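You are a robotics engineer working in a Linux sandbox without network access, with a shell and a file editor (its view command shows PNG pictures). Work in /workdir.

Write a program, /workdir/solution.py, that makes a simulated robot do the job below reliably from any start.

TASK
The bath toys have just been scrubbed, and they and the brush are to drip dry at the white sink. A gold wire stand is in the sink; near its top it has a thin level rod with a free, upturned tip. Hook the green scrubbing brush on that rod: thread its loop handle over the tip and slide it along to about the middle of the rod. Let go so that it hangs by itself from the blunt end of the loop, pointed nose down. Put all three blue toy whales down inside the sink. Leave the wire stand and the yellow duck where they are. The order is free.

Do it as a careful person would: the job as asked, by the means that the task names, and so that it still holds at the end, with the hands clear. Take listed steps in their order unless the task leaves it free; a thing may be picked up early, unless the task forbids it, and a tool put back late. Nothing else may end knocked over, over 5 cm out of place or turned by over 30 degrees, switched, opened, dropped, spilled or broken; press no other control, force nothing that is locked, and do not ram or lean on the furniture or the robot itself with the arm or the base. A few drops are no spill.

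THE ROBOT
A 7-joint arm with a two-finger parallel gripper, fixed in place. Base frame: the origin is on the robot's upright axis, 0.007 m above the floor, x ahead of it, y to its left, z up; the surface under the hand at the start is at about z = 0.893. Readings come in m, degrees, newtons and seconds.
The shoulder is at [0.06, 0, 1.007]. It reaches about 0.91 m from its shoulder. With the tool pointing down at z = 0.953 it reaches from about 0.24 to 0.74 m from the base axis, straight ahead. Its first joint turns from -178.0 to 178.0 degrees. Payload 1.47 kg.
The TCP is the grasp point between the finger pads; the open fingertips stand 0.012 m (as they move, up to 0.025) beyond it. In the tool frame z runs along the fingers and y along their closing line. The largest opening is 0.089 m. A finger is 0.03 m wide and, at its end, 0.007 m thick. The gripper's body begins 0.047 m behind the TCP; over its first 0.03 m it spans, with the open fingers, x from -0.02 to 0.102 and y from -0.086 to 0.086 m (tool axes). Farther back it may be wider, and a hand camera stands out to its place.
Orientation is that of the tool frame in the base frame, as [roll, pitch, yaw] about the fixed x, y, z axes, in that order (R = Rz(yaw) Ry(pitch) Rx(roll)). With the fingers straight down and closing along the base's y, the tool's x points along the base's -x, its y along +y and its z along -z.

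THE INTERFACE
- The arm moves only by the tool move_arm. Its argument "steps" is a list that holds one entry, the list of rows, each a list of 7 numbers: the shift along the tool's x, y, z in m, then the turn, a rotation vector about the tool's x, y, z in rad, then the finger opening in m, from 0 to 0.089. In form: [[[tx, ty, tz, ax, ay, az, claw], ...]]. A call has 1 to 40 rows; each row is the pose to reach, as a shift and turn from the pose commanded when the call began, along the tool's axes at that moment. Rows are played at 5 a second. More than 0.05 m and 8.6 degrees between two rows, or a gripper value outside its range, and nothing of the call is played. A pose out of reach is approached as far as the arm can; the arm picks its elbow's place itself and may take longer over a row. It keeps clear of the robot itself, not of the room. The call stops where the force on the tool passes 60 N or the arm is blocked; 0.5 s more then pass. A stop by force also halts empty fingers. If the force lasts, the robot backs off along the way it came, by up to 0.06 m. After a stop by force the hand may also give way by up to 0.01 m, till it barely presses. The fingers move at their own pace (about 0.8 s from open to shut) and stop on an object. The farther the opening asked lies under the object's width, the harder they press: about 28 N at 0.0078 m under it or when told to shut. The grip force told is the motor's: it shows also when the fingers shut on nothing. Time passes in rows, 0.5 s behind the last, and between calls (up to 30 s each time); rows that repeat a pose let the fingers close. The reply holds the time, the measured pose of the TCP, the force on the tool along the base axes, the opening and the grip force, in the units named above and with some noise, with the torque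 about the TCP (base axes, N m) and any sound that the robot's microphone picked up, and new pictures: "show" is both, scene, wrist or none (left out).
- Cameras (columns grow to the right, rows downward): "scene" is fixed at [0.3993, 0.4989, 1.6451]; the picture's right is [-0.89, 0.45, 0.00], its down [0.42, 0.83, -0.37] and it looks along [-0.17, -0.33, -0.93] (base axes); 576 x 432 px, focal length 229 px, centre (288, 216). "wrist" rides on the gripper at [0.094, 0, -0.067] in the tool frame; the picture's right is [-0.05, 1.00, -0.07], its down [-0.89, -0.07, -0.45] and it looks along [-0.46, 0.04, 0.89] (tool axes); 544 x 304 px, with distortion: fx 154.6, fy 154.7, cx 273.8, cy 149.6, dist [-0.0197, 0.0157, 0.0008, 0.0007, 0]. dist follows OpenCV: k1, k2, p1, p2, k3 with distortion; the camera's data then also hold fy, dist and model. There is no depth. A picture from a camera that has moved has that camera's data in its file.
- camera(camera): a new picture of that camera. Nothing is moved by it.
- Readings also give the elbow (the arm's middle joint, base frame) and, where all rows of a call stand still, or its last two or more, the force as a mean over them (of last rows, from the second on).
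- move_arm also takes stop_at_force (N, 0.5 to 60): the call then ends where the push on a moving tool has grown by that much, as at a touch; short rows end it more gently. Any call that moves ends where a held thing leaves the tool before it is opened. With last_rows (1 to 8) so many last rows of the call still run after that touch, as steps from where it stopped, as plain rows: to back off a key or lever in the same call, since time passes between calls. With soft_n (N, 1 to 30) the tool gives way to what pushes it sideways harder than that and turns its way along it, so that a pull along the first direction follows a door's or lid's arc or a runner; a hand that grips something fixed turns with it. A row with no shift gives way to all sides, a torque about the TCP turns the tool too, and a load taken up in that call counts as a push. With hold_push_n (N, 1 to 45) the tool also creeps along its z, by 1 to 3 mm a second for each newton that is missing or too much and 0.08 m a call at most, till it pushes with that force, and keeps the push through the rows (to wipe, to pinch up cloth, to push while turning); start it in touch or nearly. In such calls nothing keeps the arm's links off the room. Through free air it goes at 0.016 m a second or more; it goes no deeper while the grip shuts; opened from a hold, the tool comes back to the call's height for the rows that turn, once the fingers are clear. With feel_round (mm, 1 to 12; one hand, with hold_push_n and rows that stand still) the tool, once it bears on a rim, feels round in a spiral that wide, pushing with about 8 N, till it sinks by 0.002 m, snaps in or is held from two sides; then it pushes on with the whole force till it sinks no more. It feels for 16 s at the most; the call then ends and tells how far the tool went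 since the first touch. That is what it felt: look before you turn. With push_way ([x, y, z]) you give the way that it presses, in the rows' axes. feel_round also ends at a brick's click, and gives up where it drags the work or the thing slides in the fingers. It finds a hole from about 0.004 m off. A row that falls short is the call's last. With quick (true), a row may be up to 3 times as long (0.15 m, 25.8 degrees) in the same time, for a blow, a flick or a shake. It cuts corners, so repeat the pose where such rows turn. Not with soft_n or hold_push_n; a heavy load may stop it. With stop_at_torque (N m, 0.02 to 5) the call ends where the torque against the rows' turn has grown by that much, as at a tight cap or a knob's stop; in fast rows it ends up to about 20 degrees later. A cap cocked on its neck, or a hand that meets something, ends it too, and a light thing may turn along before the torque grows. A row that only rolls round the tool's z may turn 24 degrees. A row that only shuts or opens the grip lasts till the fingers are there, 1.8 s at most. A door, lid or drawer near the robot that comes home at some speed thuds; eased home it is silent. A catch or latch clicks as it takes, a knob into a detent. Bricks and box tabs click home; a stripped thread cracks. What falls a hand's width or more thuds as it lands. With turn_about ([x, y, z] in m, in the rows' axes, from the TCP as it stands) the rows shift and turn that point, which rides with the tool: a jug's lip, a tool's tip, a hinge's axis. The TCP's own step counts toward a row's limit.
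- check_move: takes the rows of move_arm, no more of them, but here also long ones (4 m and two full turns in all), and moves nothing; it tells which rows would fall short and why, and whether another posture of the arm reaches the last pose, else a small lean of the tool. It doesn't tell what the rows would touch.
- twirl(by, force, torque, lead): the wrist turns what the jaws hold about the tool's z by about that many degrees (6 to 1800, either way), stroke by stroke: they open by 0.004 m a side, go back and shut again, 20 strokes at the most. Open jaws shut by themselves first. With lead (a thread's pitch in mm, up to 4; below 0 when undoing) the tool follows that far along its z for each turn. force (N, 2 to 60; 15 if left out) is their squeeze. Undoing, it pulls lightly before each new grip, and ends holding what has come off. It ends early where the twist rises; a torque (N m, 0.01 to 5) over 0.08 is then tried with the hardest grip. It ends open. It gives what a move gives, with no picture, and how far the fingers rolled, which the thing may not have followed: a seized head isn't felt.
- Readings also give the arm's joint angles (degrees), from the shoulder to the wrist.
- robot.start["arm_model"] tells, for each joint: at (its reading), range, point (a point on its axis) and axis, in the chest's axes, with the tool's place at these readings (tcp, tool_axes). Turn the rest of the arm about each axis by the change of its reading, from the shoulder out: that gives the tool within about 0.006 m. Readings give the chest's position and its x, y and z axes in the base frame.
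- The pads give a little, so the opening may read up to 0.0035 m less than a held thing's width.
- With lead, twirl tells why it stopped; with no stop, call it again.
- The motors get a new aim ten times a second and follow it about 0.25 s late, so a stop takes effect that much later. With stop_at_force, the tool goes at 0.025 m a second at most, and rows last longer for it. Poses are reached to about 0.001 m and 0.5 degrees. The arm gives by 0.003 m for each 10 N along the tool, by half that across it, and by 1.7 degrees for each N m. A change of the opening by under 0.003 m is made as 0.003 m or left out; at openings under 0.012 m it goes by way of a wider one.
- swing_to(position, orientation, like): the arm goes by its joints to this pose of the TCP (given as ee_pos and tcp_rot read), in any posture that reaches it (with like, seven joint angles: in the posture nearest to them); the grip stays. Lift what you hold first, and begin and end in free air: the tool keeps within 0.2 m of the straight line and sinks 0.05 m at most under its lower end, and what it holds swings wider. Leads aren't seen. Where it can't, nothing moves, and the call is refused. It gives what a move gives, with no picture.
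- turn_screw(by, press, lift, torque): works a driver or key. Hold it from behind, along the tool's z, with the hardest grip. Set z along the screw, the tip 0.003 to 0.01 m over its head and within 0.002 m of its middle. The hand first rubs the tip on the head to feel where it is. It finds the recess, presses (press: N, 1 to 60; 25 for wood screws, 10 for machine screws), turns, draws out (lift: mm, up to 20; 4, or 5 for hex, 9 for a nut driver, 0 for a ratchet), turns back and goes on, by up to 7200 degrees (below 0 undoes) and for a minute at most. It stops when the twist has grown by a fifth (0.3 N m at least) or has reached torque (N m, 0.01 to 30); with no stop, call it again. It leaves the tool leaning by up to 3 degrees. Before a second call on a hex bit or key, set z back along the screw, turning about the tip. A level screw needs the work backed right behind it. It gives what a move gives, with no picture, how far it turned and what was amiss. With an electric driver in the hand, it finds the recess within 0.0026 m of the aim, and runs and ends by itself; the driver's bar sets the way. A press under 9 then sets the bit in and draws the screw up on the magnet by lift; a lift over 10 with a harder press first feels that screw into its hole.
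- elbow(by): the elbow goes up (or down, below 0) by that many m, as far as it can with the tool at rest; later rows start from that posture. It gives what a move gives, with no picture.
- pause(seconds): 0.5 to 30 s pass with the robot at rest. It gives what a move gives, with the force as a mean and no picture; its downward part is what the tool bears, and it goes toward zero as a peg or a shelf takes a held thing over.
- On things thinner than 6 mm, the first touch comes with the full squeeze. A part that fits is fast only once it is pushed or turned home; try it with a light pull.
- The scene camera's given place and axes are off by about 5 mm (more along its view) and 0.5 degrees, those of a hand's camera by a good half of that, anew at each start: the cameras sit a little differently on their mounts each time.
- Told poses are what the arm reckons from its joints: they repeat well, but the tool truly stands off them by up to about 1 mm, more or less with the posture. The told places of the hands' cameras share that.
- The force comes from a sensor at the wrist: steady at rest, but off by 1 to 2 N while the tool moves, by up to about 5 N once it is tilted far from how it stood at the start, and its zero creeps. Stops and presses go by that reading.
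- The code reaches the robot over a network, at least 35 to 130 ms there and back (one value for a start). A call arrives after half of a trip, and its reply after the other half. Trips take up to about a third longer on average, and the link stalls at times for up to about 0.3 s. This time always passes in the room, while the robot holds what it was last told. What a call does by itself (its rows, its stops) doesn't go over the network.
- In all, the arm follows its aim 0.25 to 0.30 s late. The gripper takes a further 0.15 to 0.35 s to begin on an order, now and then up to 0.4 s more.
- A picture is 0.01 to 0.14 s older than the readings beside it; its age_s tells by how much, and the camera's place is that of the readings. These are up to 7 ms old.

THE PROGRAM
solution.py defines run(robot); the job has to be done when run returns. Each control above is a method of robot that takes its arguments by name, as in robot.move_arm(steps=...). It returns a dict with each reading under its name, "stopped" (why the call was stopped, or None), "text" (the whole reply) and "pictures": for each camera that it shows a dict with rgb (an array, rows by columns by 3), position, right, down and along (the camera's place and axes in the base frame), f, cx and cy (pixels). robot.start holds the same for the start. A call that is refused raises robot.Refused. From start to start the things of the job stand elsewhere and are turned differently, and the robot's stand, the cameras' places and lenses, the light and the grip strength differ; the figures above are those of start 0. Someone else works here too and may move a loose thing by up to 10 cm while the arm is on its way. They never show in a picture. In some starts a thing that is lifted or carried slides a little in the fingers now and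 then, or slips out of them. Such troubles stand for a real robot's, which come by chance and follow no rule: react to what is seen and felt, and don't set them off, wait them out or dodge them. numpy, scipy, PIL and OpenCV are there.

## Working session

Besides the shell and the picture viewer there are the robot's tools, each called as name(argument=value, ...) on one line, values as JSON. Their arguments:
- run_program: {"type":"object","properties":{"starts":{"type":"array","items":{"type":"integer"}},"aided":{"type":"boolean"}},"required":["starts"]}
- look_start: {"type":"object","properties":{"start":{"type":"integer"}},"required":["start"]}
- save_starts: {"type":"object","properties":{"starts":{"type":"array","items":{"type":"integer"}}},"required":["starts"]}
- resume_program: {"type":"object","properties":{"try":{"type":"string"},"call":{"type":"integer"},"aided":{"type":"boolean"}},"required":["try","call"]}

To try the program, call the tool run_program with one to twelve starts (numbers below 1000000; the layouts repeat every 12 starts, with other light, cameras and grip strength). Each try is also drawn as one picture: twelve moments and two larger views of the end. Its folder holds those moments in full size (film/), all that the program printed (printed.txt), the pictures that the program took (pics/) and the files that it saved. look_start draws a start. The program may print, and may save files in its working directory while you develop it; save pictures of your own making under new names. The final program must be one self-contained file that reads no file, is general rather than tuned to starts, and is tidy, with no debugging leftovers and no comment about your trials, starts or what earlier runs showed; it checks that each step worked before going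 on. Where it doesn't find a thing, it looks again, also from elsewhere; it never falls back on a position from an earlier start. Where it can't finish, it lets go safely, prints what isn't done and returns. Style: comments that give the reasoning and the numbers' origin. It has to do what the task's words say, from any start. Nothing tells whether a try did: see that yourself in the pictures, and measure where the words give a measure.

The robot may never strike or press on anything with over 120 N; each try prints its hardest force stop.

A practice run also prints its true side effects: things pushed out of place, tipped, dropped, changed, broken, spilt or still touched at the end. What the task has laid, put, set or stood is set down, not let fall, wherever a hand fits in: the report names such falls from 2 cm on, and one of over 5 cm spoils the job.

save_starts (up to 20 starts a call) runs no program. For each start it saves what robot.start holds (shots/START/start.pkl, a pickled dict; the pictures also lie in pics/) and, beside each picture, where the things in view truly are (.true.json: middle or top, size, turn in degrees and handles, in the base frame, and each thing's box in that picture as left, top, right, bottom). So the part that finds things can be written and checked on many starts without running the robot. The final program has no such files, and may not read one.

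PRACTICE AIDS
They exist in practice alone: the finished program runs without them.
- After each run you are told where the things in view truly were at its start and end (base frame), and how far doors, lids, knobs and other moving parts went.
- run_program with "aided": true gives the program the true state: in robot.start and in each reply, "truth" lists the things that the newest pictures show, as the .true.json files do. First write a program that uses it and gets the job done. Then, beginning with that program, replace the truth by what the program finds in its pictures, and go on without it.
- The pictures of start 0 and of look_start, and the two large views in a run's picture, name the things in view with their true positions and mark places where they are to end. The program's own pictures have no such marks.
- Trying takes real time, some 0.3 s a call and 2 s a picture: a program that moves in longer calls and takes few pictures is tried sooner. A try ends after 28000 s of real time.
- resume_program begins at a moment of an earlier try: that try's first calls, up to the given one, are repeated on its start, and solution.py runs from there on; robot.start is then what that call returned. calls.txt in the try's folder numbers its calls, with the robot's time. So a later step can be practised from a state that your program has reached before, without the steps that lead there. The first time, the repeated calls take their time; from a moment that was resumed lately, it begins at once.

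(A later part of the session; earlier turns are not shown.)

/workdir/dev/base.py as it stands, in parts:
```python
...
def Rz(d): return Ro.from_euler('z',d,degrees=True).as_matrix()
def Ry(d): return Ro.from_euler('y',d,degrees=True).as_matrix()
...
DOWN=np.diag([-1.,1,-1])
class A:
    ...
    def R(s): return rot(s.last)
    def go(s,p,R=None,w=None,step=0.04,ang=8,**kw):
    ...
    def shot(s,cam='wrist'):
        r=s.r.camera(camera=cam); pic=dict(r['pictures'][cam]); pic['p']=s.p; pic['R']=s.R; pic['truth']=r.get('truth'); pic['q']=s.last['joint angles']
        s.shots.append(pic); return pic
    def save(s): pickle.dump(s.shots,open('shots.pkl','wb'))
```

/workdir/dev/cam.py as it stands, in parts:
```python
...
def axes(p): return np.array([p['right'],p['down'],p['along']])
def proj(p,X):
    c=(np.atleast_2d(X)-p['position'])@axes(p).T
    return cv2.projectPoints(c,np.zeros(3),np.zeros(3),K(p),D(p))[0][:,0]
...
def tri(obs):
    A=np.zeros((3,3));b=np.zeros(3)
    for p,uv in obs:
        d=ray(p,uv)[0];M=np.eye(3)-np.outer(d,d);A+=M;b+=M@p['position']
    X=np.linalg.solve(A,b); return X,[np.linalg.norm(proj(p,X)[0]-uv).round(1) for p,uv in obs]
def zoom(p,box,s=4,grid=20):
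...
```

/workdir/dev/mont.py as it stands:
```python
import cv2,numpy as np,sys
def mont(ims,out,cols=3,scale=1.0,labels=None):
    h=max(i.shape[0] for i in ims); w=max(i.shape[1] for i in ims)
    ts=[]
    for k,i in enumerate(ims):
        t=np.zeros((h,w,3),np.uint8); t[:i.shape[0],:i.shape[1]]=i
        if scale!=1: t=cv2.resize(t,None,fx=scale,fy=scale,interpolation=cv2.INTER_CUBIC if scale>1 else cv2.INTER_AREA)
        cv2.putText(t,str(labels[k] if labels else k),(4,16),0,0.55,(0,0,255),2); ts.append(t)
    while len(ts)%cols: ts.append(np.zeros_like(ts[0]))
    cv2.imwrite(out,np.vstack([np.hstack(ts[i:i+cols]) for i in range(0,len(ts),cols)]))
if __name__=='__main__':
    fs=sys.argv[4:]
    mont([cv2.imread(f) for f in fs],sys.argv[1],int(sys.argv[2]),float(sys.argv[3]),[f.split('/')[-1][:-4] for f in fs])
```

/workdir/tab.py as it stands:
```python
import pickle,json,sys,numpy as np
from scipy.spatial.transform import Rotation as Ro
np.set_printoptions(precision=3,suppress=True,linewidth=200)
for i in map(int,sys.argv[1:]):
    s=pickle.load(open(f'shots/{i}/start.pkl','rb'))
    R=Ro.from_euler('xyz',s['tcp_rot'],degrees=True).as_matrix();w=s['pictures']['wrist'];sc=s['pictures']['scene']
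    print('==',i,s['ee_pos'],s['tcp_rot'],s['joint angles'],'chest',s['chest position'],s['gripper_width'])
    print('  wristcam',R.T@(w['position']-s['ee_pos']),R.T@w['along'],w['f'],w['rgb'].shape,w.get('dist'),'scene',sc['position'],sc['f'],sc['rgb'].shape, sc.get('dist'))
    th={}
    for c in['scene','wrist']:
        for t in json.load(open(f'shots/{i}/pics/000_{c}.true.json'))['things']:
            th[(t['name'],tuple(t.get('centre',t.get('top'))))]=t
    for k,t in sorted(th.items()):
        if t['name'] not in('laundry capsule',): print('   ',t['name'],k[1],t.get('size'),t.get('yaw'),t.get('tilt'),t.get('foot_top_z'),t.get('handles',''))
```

View /workdir/v/m.png

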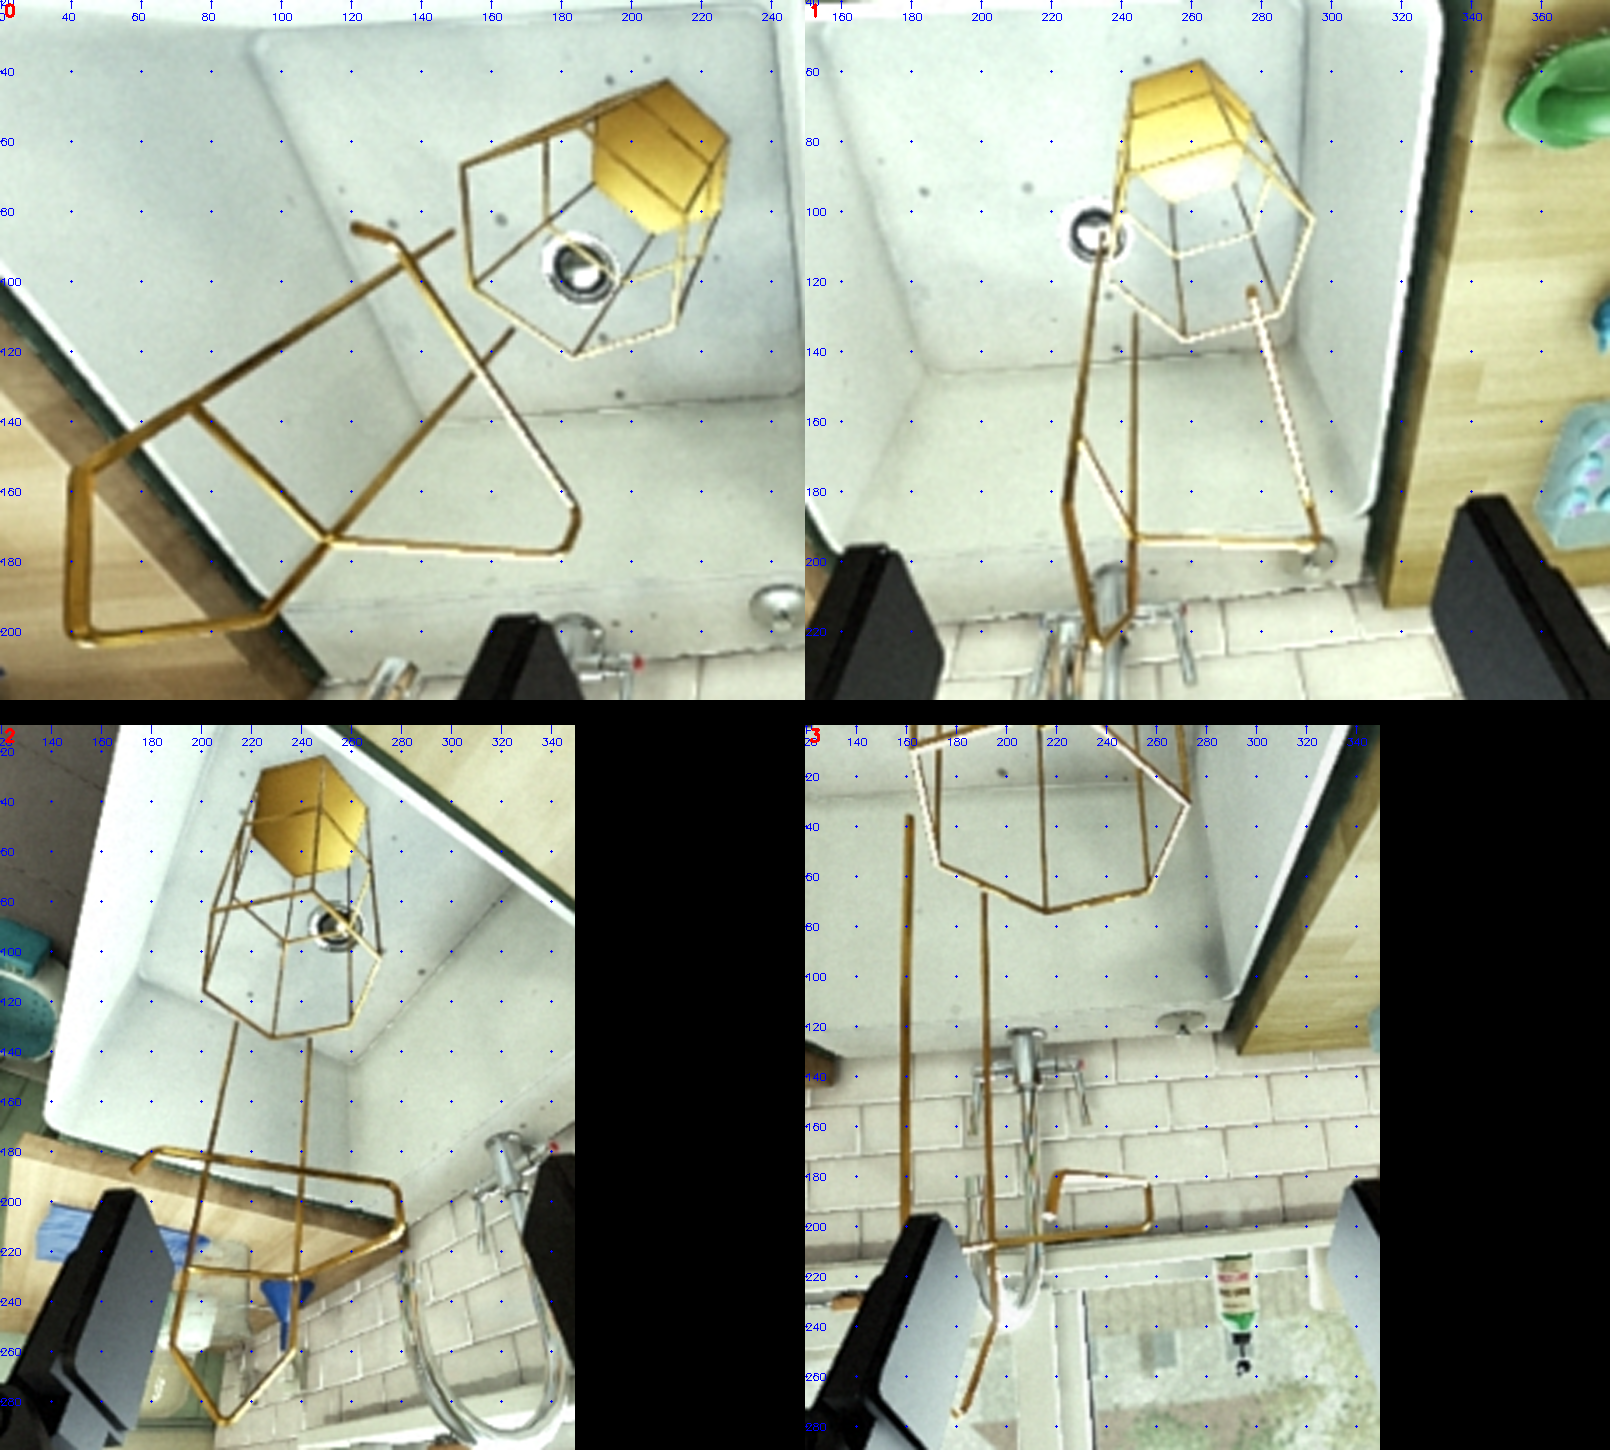

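```bash
cd /workdir; cat > /tmp/t.py <<'E'
import sys;sys.path.insert(0,'dev')
from cam import *;from mont import mont
S=pickle.load(open('runs/003_start6/shots.pkl','rb'))
f0=lambda X,Y:(20+X/3.5-.5,20+Y/3.5-.5)
f1=lambda X,Y:(150+(X-805)/3.5-.5,40+Y/3.5-.5)
f2=lambda X,Y:(120+X/2.5-.5,10+(Y-725)/2.5-.5)
f3=lambda X,Y:(120+(X-805)/2.5-.5,(Y-725)/2.5-.5)
P={'tip':[(352,228),(1251,288),(133,1171),(1049,1217)],'bend':[(395,240),None,(157,1151),(1060,1174)],'root':[(577,512),None,(395,1186),(1149,1184)],'corner':[(565,551),(1318,543),(402,1232),(1149,1228)],
'Bj':[(330,541),(1134,538),(297,1277),(993,1243)],'Aj':[(193,405),(1080,437),(189,1270),None],'At':[(80,472),(1067,508),(175,1342),None],'apex':[(76,638),(1098,648),(222,1424),(958,1414)],'Bt':[(265,620),(1133,610),(294,1352),(996,1322)],
'Ab':[(453,232),(1103,235),(236,1022),(910,815)],'Bb':[(513,329),(1135,313),(309,1039),(984,893)],
'r0':[(462,165),(1124,172),(213,911),(912,749)],'r1':[(472,287),(1109,281),(204,990),(938,863)],'r2':[(573,356),(1184,340),(272,1038),(1046,911)],'r3':[(675,324),(1279,314),(350,1023),(1148,890)],'r4':[(685,215),(1313,217),(381,957),(1187,803)],'r5':[(580,123),(1238,140),(313,890),None],
'b0':[(597,105),(1132,80),(262,771),None],'b2':[(655,234),(1172,202),(296,877),None],'b5':[(667,79),(1202,60),(322,757),None],'b4':[(728,138),(1252,112),(367,808),None]}
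o=np.array([0.536,-0.178,1.094]);a=np.radians(14);R=np.array([[np.cos(a),-np.sin(a),0],[np.sin(a),np.cos(a),0],[0,0,1]])
for k,v in P.items():
    X,e=tri([(S[i],f(*q)) for i,f,q in zip([10,14,19,17],[f0,f1,f2,f3],v) if q]); print(k,R.T@(X-o),np.array(e))
mont([zoom(S[2],(150,80,370,220),3.5),zoom(S[5],(150,70,370,210),3.5),zoom(S[3],(150,80,370,220),3.5),zoom(S[8],(150,20,370,180),3.5)],'v/m.png',2)
E
python3 /tmp/t.py
```

```text
tip [-0.0716 -0.0043  0.0146] [1.5 0.7 2.4 1.1]
bend [-0.0632 -0.0029  0.0002] [1.4 1.4 0.3]
root [ 0.0693 -0.0037  0.0015] [0.9 1.4 0.7]
corner [ 0.0719 -0.0057  0.0285] [0.9 0.5 1.  1.2]
Bj [ 0.032  -0.0923  0.0292] [0.6 0.8 1.5 0.4]
Aj [-0.0371 -0.0914  0.0306] [0.3 1.6 1.6]
At [-0.0376 -0.0935  0.0734] [1.5 1.9 2.1]
apex [-0.0039 -0.0933  0.1127] [1.1 2.3 2.1 1.8]
Bt [ 0.0319 -0.0922  0.0745] [0.7 0.2 0.5 0.4]
Ab [-0.038  -0.0921 -0.2014] [0.6 1.5 2.3 1.2]
Bb [ 0.031  -0.0926 -0.2017] [0.6 0.5 1.5 1.4]
r0 [-0.0689 -0.0555 -0.226 ] [ 8.9  5.1 24.4 21.6]
r1 [-0.0332 -0.0748 -0.1701] [12.5 11.5 24.5  1.6]
r2 [ 0.0209 -0.0463 -0.1513] [13.   7.6 15.  10.5]
r3 [ 0.0434  0.0125 -0.1607] [ 7.7  0.8 14.  13.6]
r4 [ 0.0143  0.0488 -0.1956] [ 8.4  7.3 25.9 11. ]
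r5 [-0.0387  0.0117 -0.2724] [16.2  5.  19.1]
b0 [-0.0681 -0.0656 -0.6677] [ 8.3  4.2 14.1]
b2 [ 0.0174 -0.038  -0.4002] [8.5 5.  9.9]
b5 [-0.0407  0.0107 -0.6672] [ 9.6  2.9 11.4]
b4 [ 0.0108  0.0493 -0.4849] [ 6.4  7.4 16.4]
```

View /workdir/v/m.png

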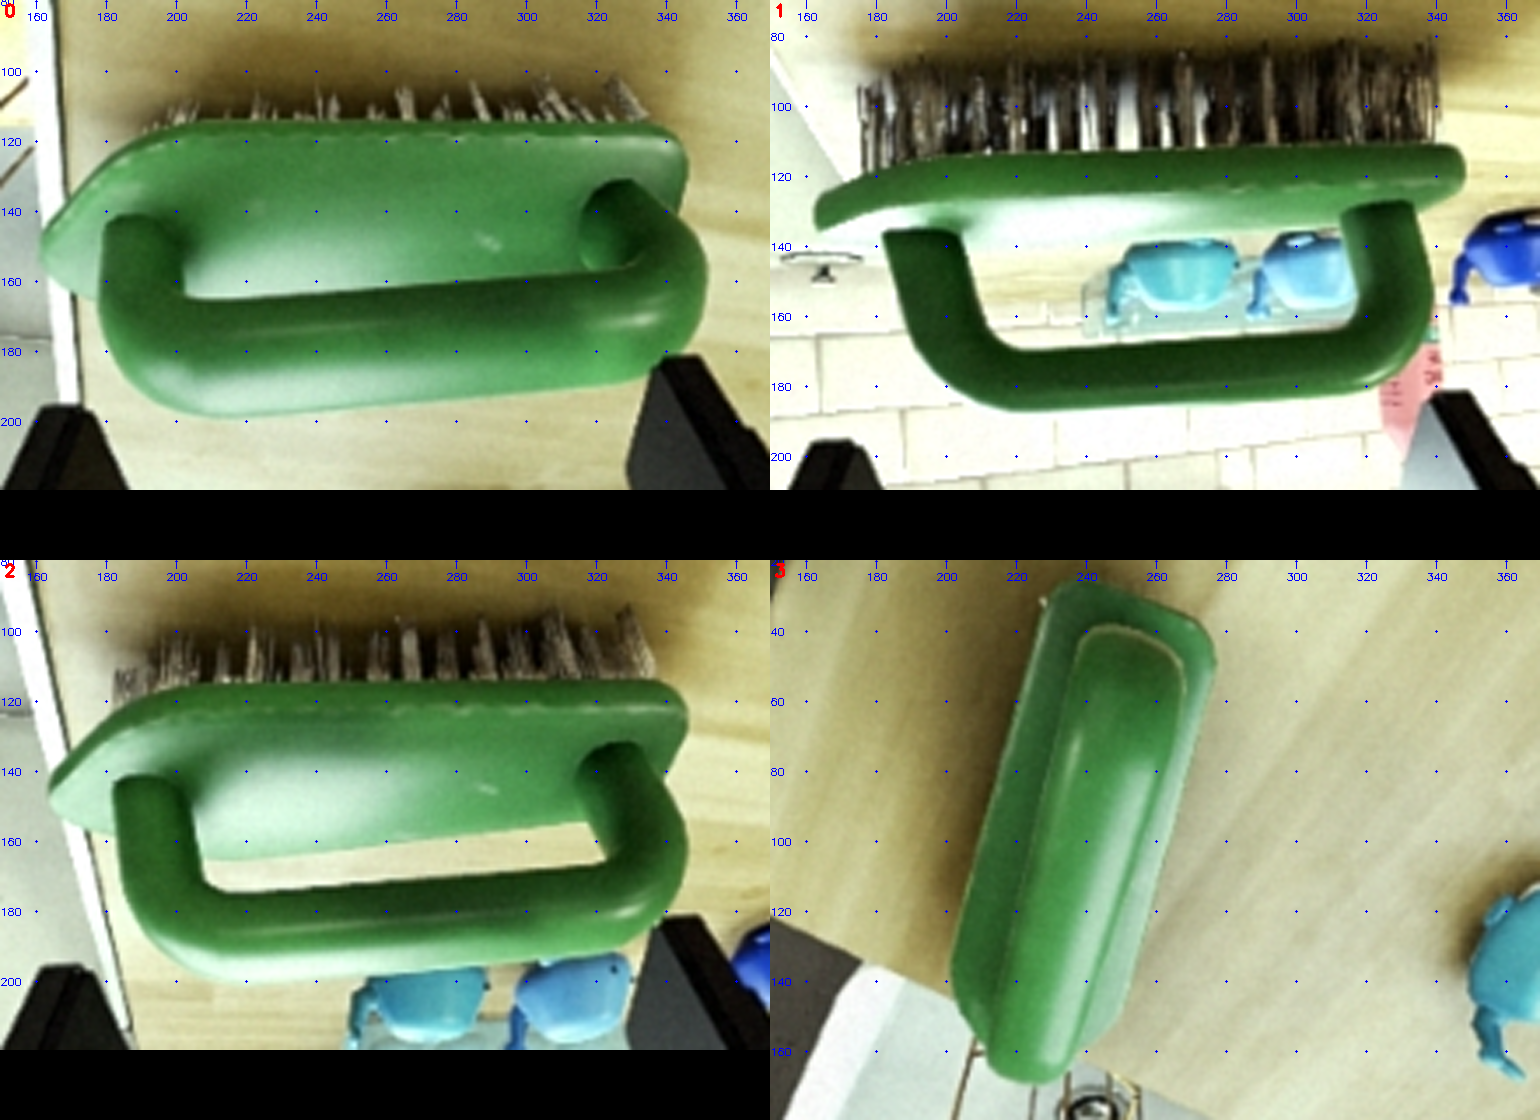

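```bash
cd /workdir; cat >> /tmp/t.py <<'E'
from scipy.optimize import least_squares
from scipy.spatial.transform import Rotation as Ro
for k in list(P):
    if k[0] in 'rb' and k[1].isdigit(): del P[k]
ring0=[(462,165),(472,287),(573,356),(675,324),(685,215),(580,123)]
ring1=[(1124,172),(1109,281),(1184,340),(1279,314),(1313,217),(1238,140)]
ring2=[(204,990),(272,1038),(350,1023),(381,957),(313,890),(213,911)]
for i in range(6): P[f'r{i}']=[ring0[i],ring1[i],ring2[i],None]
P['b4']=[(728,138),(1252,112),(322,757),None];P['b5']=[(667,79),(1202,60),(262,771),None];P['b1']=[(594,183),None,(296,877),None]
def corr(p,c):
    q=dict(p);A=axes(p);q['position']=p['position']+A.T@c[:3];A=Ro.from_rotvec(c[3:]).as_matrix()@A
    q['right'],q['down'],q['along']=A;return q
def res(c,pr=False):
    r=[]
    for k,v in P.items():
        ob=[(corr(S[i],c),f(*q)) for i,f,q in zip([10,14,19,17],[f0,f1,f2,f3],v) if q]
        X,e=tri(ob)
        if pr: print(k,R.T@(X-o),np.array(e))
        for p,uv in ob: r+=list(proj(p,X)[0]-uv)
    return np.r_[r,c[:3]/0.008,c[3:]/0.015]
s=least_squares(res,np.zeros(6),loss='soft_l1',x_scale=0.003,diff_step=None);print('cal',s.x);res(s.x,True);c=s.x
b=np.array([0.426,0.064,0.909]);Rb=Ro.from_euler('z',-75,degrees=True).as_matrix()
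def rect(p,fn,W,H):
    g=np.array([[fn(i,j) for i in range(W)] for j in range(H)]).reshape(-1,3)
    uv=proj(corr(p,c),g@Rb.T+b).reshape(H,W,2).astype(np.float32)
    im=cv2.remap(p['rgb'][:,:,::-1],uv[...,0],uv[...,1],cv2.INTER_CUBIC)
    im[::40,::4]=(0,0,255);im[::4,::40]=(0,0,255);im[:,W//2]=(255,0,0);return im
mont([rect(S[5],lambda i,j:((i-400)/4000,0,(400-j)/4000),800,440),rect(S[4],lambda i,j:((i-400)/4000,0,(400-j)/4000),800,440),rect(S[8],lambda i,j:((i-400)/4000,(200-j)/4000,0.031),800,440),rect(S[2],lambda i,j:((i-400)/4000,(200-j)/4000,0.031),800,440)],'v/m.png',2)
E
python3 /tmp/t.py | tail -21
```

```text
cal [ 0.0039  0.0002  0.0008  0.0041 -0.0073  0.0042]
tip [-0.067  -0.      0.0158] [0.6 0.7 1.1 1.2]
bend [-0.0579  0.0009  0.0016] [0.3 0.2 0.2]
root [0.0731 0.0019 0.0038] [0.5 0.7 0.4]
corner [0.0752 0.0002 0.0306] [1.2 0.5 0.9 1.3]
Bj [ 0.0364 -0.0868  0.0309] [0.1 0.1 0.7 0.8]
Aj [-0.032  -0.0865  0.0315] [0.5 0.6 0.2]
At [-0.0325 -0.0889  0.0738] [1.6 0.9 0.9]
apex [ 0.0004 -0.0882  0.1138] [0.2 1.5 0.8 0.7]
Bt [ 0.0361 -0.0866  0.076 ] [0.6 0.9 0.7 1.2]
Ab [-0.0324 -0.0877 -0.1995] [0.2 0.8 0.7 0.4]
Bb [ 0.0362 -0.0875 -0.1991] [0.5 0.5 0.2 0.5]
r0 [-0.0658 -0.06   -0.2026] [0.3 0.5 0.3]
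r1 [ 0.0024 -0.0962 -0.1983] [0.  0.4 0.4]
r2 [ 0.0693 -0.059  -0.2017] [0.3 0.4 0.6]
r3 [ 0.0706  0.0195 -0.2018] [0.5 0.5 0.1]
r4 [ 0.0019  0.0588 -0.1998] [0.2 0.2 0. ]
r5 [-0.0654  0.0202 -0.1993] [0.3 0.1 0.3]
b4 [ 0.0009  0.0588 -0.5265] [0.7 0.3 0.4]
b5 [-0.065   0.0198 -0.5316] [0.1 0.1 0.1]
b1 [ 0.0042 -0.0972 -0.5337] [0.2 0.1]
```

View /workdir/v/m.png

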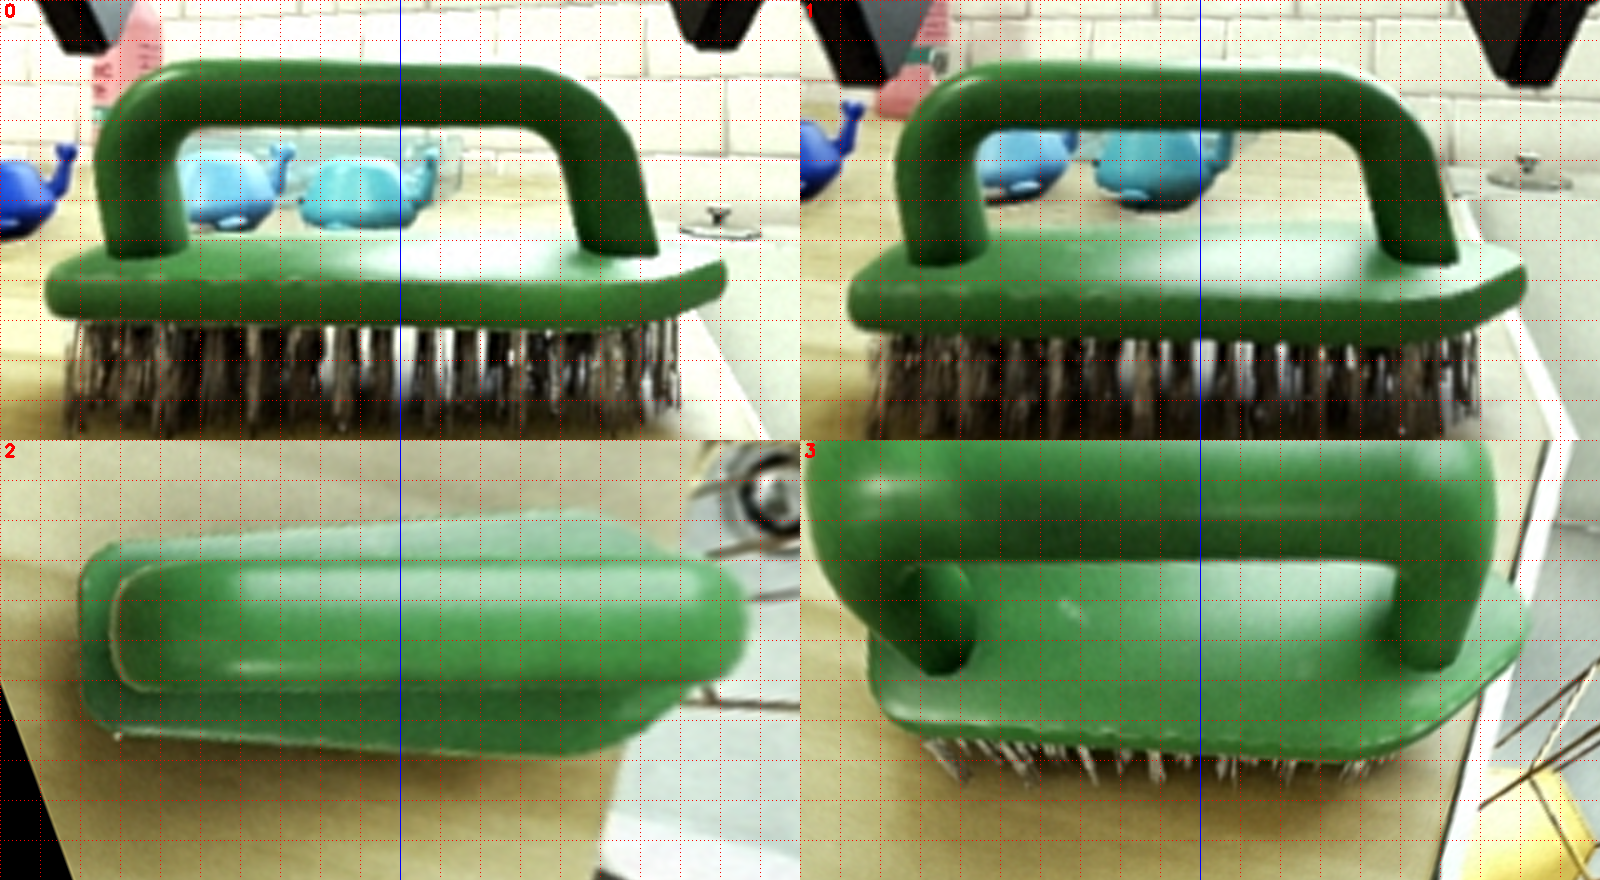

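View /workdir/runs/003_start6/film.png

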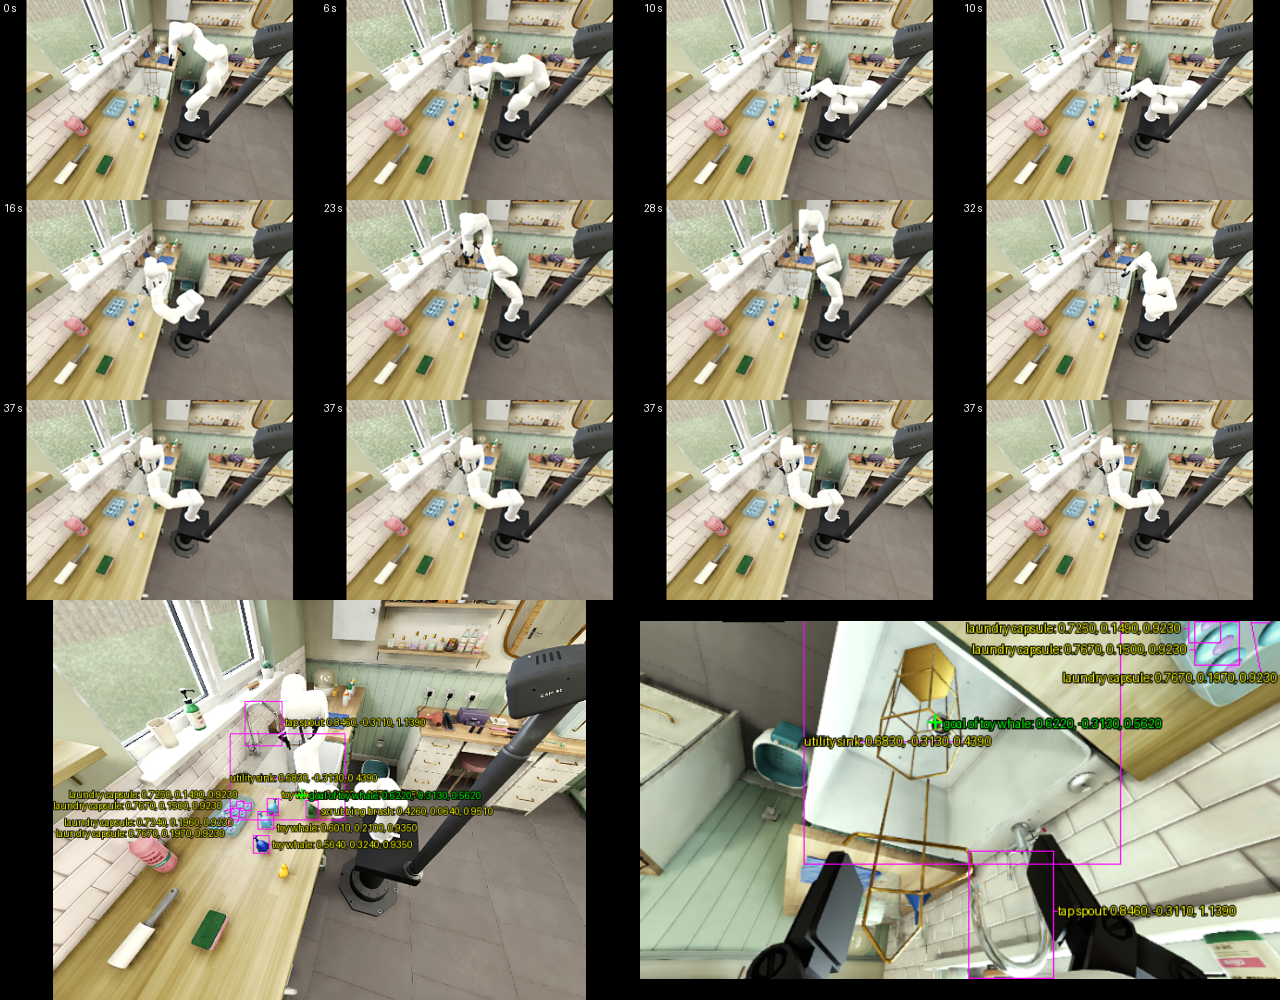

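```bash
cd /workdir
python3 dev/mont.py v/m.png 4 0.7 shots/{12,13,14,15,16,17,18,19,20,21,22,23,24,28,31,34}/pics/000_scene.png
```

```text
(no output)
```

View /workdir/v/m.png

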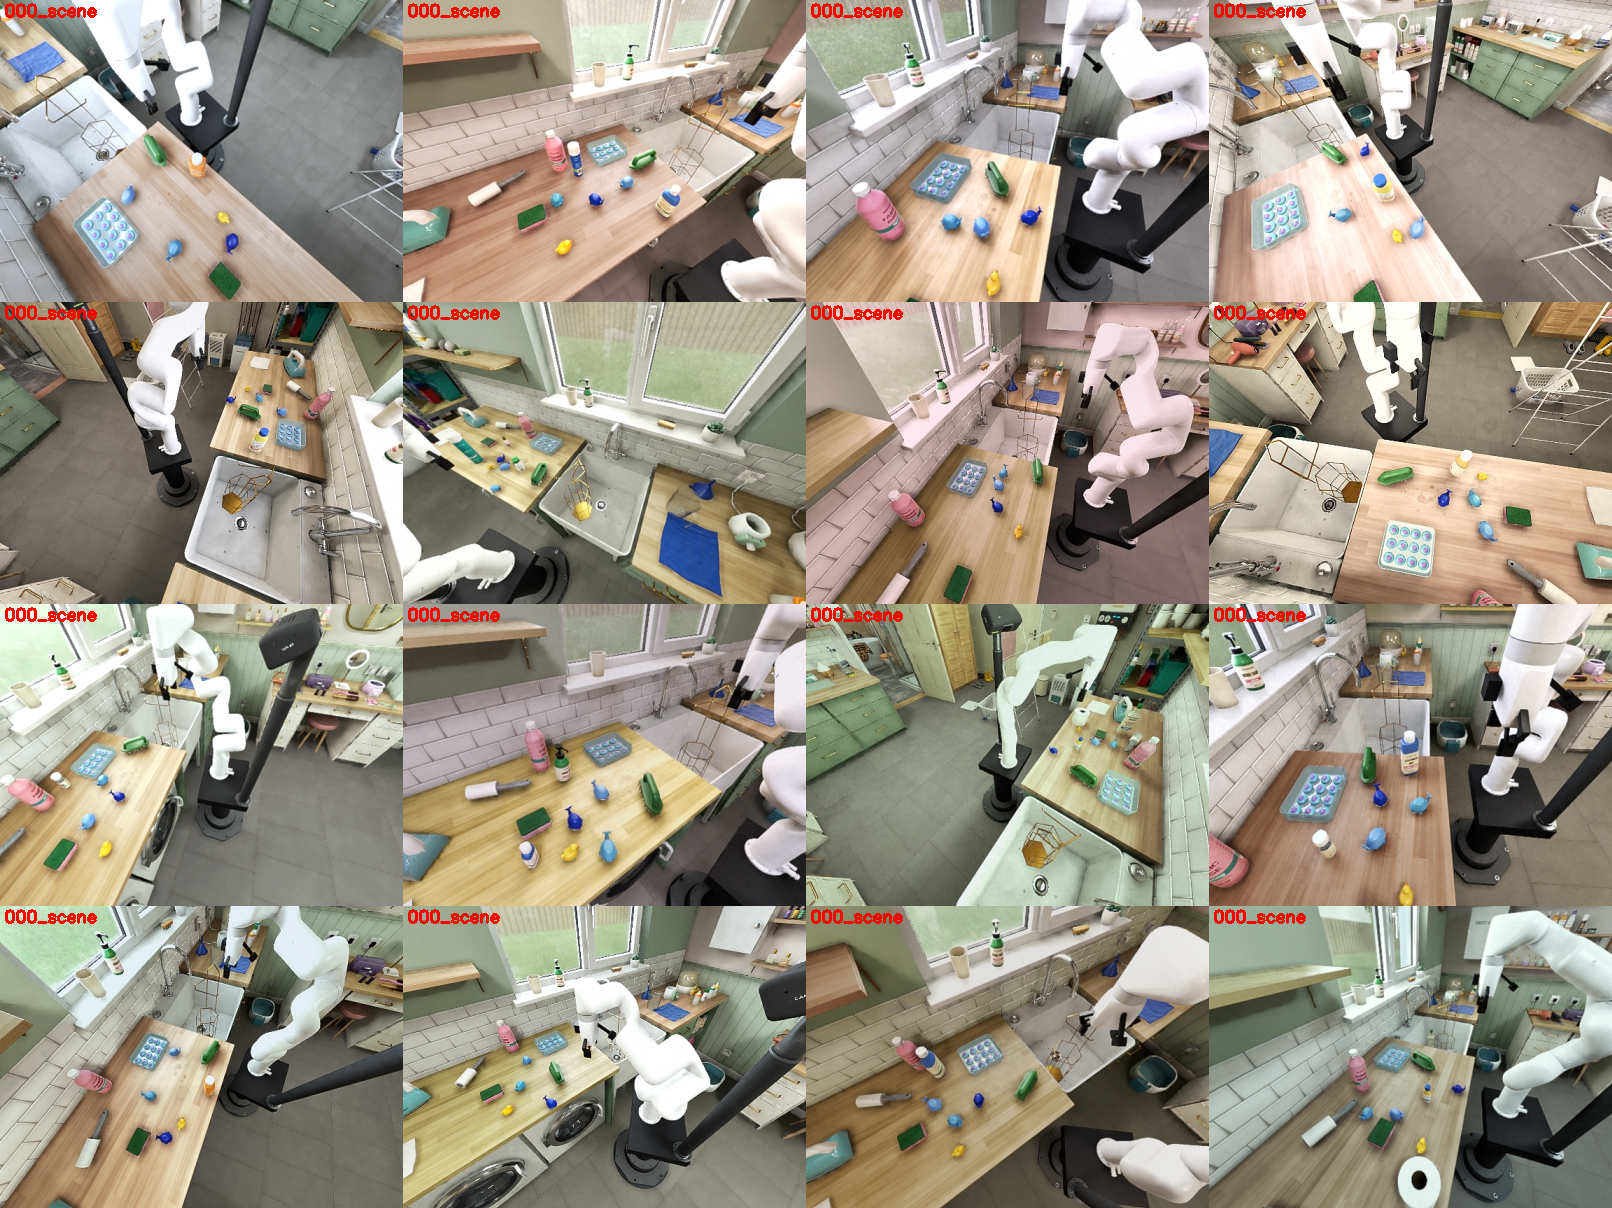

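```bash
cd /workdir; cat > dev/kin.py <<'E'
class Kinematics:
    def __init__(self, start):
        model = start["arm_model"]
        origin = np.array(start["chest position"])
        chest = np.array(start["chest axes"]).T
        self.at = np.radians(model["at"])
        self.low, self.high = np.radians(model["range"]).T
        self.points = np.array(model["point"]) @ chest.T + origin
        self.axes = np.array(model["axis"]) @ chest.T
        self.axes /= np.linalg.norm(self.axes, axis=1)[:, None]
        self.tcp = chest @ model["tcp"] + origin
        self.tool = Ro.from_matrix(chest @ np.array(model["tool_axes"]).T).as_matrix()
        self.cross = np.array([np.cross(np.eye(3), a) for a in self.axes])
    def forward(self, q):
        q = np.atleast_2d(q); n = len(q)
        turn = np.broadcast_to(np.eye(3), (n, 3, 3)); place = np.broadcast_to(self.points[0], (n, 3))
        points, axes = np.empty((n, 7, 3)), np.empty((n, 7, 3))
        for j in range(7):
            points[:, j], axes[:, j] = place, turn @ self.axes[j]
            a = (q[:, j] - self.at[j])[:, None, None]; k = self.cross[j]
            turn = turn @ (np.eye(3) + np.sin(a) * k + (1 - np.cos(a)) * (k @ k))
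            place = place + turn @ ((self.points[j + 1] if j < 6 else self.tcp) - self.points[j])
        return place, turn @ self.tool, points, axes
    def solve(self, p, R, q, rounds=40):
        q = np.array(np.atleast_2d(q), float)
        for _ in range(rounds):
            tcp, tool, points, axes = self.forward(q)
            err = np.c_[p - tcp, 0.3 * Ro.from_matrix(R @ tool.transpose(0, 2, 1)).as_rotvec()]
            J = np.concatenate([np.cross(axes, tcp[:, None] - points), 0.3 * axes], axis=2)
            dq = (J @ np.linalg.solve(J.transpose(0, 2, 1) @ J + 1e-4 * np.eye(6), err[..., None]))[..., 0]
            dq *= np.minimum(1, 0.3 / np.abs(dq).max(axis=1, keepdims=True).clip(1e-9))
            q = np.clip(q + dq, self.low, self.high)
        return q, np.linalg.norm(err, axis=1)
E
cat dev/base.py dev/kin.py > solution.py; cat >> solution.py <<'E'
def run(robot):
    a=A(robot); k=Kinematics(robot.start)
    a.go([a.p[0],a.p[1],1.33])
    def swing(q):
        p,R,_,_=k.forward(q); t=a.last['t']; q0=np.array(a.last['joint angles'])
        try: a.last=robot.swing_to(position=p[0].tolist(),orientation=Ro.from_matrix(R[0]).as_euler('xyz',degrees=True).tolist(),like=np.degrees(q).tolist())
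        except robot.Refused as e: print('refused',e)
        print('swing',np.degrees(q).round(0),'dq',(a.last['joint angles']-np.degrees(q)).round(1),'dp',a.p-p[0],'max',np.abs(np.degrees(q)-q0).max().round(1),'dt',round(a.last['t']-t,1),a.last['stopped'],a.last['force'])
    def post(r,z,tilt,az):
        q,e=k.solve(np.array([0.06+r,0,z]),Ry(-tilt)@Rz(180)@DOWN,np.radians([0,-20,0,90,0,60,0])); q=q[0]; q[0]+=np.radians(az); 
        if e[0]>1e-3: print('ik',e)
        return q
    for az in np.linspace(95,-70,8): swing(post(0.27,1.31,55,az)); a.shot()
    for az in np.linspace(-70,95,11): swing(post(0.55,1.31,45,az)); a.shot()
    sc=robot.start['pictures']['scene']['position']
    swing(post(0.3,1.35,120,np.degrees(np.arctan2(sc[1],sc[0]-.06)))); a.shot(); a.shot('scene')
    print(a.last['text'])
    a.save()
E
python3 -c "
from solution import *
s=pickle.load(open('shots/0/start.pkl','rb'));k=Kinematics(s)
print(k.forward(np.radians(s['joint angles']))[:2]); print(k.forward(np.zeros(7)))
for r,z,t in[(.27,1.31,55),(.55,1.31,45),(.3,1.35,120)]:
  q,e=k.solve(np.array([0.06+r,0,z]),Ry(-t)@Rz(180)@DOWN,np.radians([0,-20,0,90,0,60,0]));print(np.degrees(q),e,k.forward(q)[2][0,3:5])
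import sys;sys.path.insert(0,'dev')
from cam import *
P=lambda i:pickle.load(open(f'shots/{i}/start.pkl','rb'))['pictures']['scene']
print('foot',tri([(P(0),(352,186)),(P(2),(1525-1152,242)),(P(6),(390,293)),(P(5),(1315-1152,682-432)),(P(7),(1003-576,308))]))
print('head',tri([(P(6),(533,90)),(P(20),(292/.7,(635-604)/.7)),(P(22),((1000-806)/.7,(618-604)/.7))]))
"

```

```text
(array([[0.4592, 0.0604, 1.1715]]), array([[[-1.    ,  0.0019,  0.0024],
        [ 0.0019,  1.    ,  0.0003],
        [-0.0024,  0.0003, -1.    ]]]))
(array([[-0.041 ,  0.    ,  1.8895]]), array([[[-1.    ,  0.0001,  0.0002],
        [-0.0001, -1.    ,  0.0001],
        [ 0.0002,  0.0001,  1.    ]]]), array([[[ 0.06  , -0.    ,  1.0071],
        [ 0.06  , -0.    ,  1.0071],
        [ 0.06  , -0.    ,  1.3001],
        [ 0.1124, -0.0001,  1.3001],
        [ 0.0349,  0.0001,  1.6426],
        [ 0.0349,  0.0001,  1.6426],
        [-0.041 ,  0.    ,  1.7397]]]), array([[[ 0.    ,  0.    ,  1.    ],
        [ 0.0001,  1.    ,  0.    ],
        [ 0.0001,  0.0001,  1.    ],
        [ 0.0001,  1.    , -0.    ],
        [ 0.0002,  0.    ,  1.    ],
        [ 0.    ,  1.    , -0.0001],
        [ 0.0002,  0.0001,  1.    ]]]))
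[[ -0.0021 -67.1115   0.0052 131.0755   0.0023  61.0261  -0.0081]] [0.] [[-0.1895 -0.      1.1694]
 [ 0.0843  0.0001  1.3893]]
[[  0.0021 -11.3028   0.0039  93.0019  -0.0032  53.2911  -0.0039]] [0.] [[ 0.054  -0.      1.3047]
 [ 0.3818  0.      1.4308]]
[[  0.0073 -59.1088   0.007  168.6723   0.0056 -49.5733  -0.015 ]] [0.] [[-0.1645 -0.0001  1.2025]
 [ 0.1842  0.0001  1.1608]]
foot (array([-0.1048,  0.1742,  0.7403]), [np.float64(3.4), np.float64(1.5), np.float64(1.0), np.float64(3.3), np.float64(1.8)])
head (array([-0.0667,  0.1557,  1.5363]), [np.float64(2.2), np.float64(4.4), np.float64(2.3)])
```

```bash
cd /workdir; python3 - <<'E'
s=open('solution.py').read()
s=s.replace("    for az in np.linspace(95,-70,8): swing(post(0.27,1.31,55,az)); a.shot()\n","""    for az in np.linspace(95,-70,8):
        q=post(0.34,1.31,0,az); q[6]=np.radians(168)*np.sign(a.last['joint angles'][6]); swing(q); a.shot()
""").replace("post(0.55,1.31,45,az)","post(0.50,1.31,35,az)").replace("post(0.3,1.35,120,","post(0.3,1.45,120,")
open('solution.py','w').write(s)
E
```

```text
(no output)
```

run_program(starts=[19], aided=true)

```text
start 19: the program ran to its end; ended at 36 s after 42 calls; force stops 0; side effects: none; picture: runs/004_start19/film.png
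truly, at the start (base frame, m): scrubbing brush middle [0.299, 0.433, 0.944], turned -27.0 degrees; roll stand arm top [0.505, 0.235, 1.087], turned -44.0 degrees; toy whale middle [0.203, 0.645, 0.928], turned 106.0 degrees; utility sink middle [0.703, 0.21, 0.432], turned -51.0 degrees; toy whale middle [0.169, 0.843, 0.928], turned -20.0 degrees; toy whale middle [0.108, 0.726, 0.928], turned 164.0 degrees
truly, at the end (base frame, m): scrubbing brush middle [0.299, 0.433, 0.944], turned -27.0 degrees; roll stand arm top [0.505, 0.235, 1.087], turned -44.0 degrees; toy whale middle [0.203, 0.645, 0.928], turned 106.0 degrees; utility sink middle [0.703, 0.21, 0.432], turned -51.0 degrees; toy whale middle [0.169, 0.843, 0.928], turned -20.0 degrees; toy whale middle [0.108, 0.726, 0.928], turned 164.0 degrees; rubber duck middle [0.002, 0.689, 0.922], turned 129.0 degrees
truly, parts that move: tap spout turns from 0 (shut) to 60 (open) degrees: 0 at the start, 0 to 0 on the way, 0 at the end
.    0.  123. -168.] dq [ 0.6  0.1 -0.7 -0.3  0.1  0.2 -0.2] dp [-0.0005 -0.0002  0.0002] max 26.2 dt 1.4 None [0.0, -0.1, 0.3]
swing [ -70.   -6.    0.   63.    0.  123. -168.] dq [ 4.3  0.2 -3.8 -0.3 -0.3  0.3  0.6] dp [-0.0001  0.0003  0.0002] max 24.2 dt 1.6 None [0.4, -0.1, 0.1]
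swing [-70. -13.   0.  88.  -0.  70.   0.] dq [-3.3 -0.1  2.6  0.2  1.  -0.1 -0.9] dp [0.0001 0.0005 0.    ] max 167.4 dt 4.4 None [0.1, -0.7, -0.4]
swing [-53. -13.   0.  88.  -0.  70.   0.] dq [-0.9 -0.   0.6 -0.   0.1  0.1  0.1] dp [-0.0012 -0.0006  0.0003] max 19.8 dt 2.1 None [0.2, -0.9, 0.0]
swing [-37. -13.   0.  88.  -0.  70.   0.] dq [ 0.9  0.1 -0.7 -0.  -0.5  0.1  0.3] dp [-0.0001 -0.0001 -0.0001] max 17.4 dt 1.4 None [-0.3, -1.0, 0.1]
swing [-20. -13.   0.  88.  -0.  70.   0.] dq [ 0.7 -0.  -0.5 -0.  -0.3  0.2  0.2] dp [-0.0005  0.0002 -0.0004] max 15.6 dt 1.4 None [-0.2, -1.0, 0.0]
swing [ -4. -13.   0.  88.  -0.  70.   0.] dq [-0.8  0.2  0.5 -0.2  0.2  0.3 -0. ] dp [-0.0002 -0.0013  0.0003] max 15.8 dt 2.1 None [0.1, -1.0, 0.2]
swing [ 13. -13.   0.  88.  -0.  70.   0.] dq [-0.3  0.1  0.2 -0.1  0.1  0.3 -0.4] dp [ 0.0001 -0.0002  0.0003] max 17.3 dt 1.3 None [0.2, -0.4, 0.1]
swing [ 29. -13.   0.  88.  -0.  70.   0.] dq [-0.4 -0.   0.4 -0.   0.   0.2 -0. ] dp [-0.0008  0.0003 -0.0001] max 16.8 dt 1.3 None [-0.3, -0.4, 0.5]
swing [ 46. -13.   0.  88.  -0.  70.   0.] dq [-2.2  0.1  1.7 -0.1  0.6  0.2 -0.4] dp [ 0.0004 -0.0004 -0.0003] max 16.9 dt 2.1 None [0.0, -0.6, 0.5]
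swing [ 62. -13.   0.  88.  -0.  70.   0.] dq [-2.3  0.1  1.8 -0.1  0.8  0.3 -0.7] dp [ 0.0001  0.0005 -0.0005] max 18.7 dt 1.5 None [0.0, -0.5, 0.6]
swing [ 79. -13.   0.  88.  -0.  70.   0.] dq [-2.7  0.1  2.2 -0.3  0.6  0.5 -0.2] dp [ 0.0001 -0.0002  0.0001] max 18.8 dt 1.3 None [0.2, 0.0, 0.8]
swing [ 95. -13.   0.  88.  -0.  70.   0.] dq [-1.2  0.1  1.  -0.2  0.2  0.5 -0. ] dp [ 0.0002 -0.0008  0.0002] max 19.2 dt 1.5 None [0.1, 0.1, 0.7]
refused it found no way there; nothing moved
swing [ 62. -58.   0. 152.   0. -34.   0.] dq [ 31.4  45.7   1.  -64.6   0.2 104.2  -0.1] dp [-0.1824  0.2313 -0.1398] max 104.2 dt 0.0 None [0.1, 0.1, 0.7]
t: 35.8
ee_pos: [0.0163, 0.4972, 1.3102]
tcp_rot: [-180.0, -34.8, 94.8]
force: [0.1, 0.1, 0.7]
torque: [-0.04, 0.01, 0.05]
gripper_width: 0.0887
finger_force: 0.0
joint angles: [93.8, -12.8, 1.0, 87.5, 0.2, 70.6, 0.0]
elbow: [0.0601, -0.014, 1.3041]
chest position: [-0.0001, -0.0002, 1.007]
chest axes: [[1.0, 0.0001, 0.0], [-0.0001, 1.0, 0.0], [0.0, 0.0, 1.0]]
```

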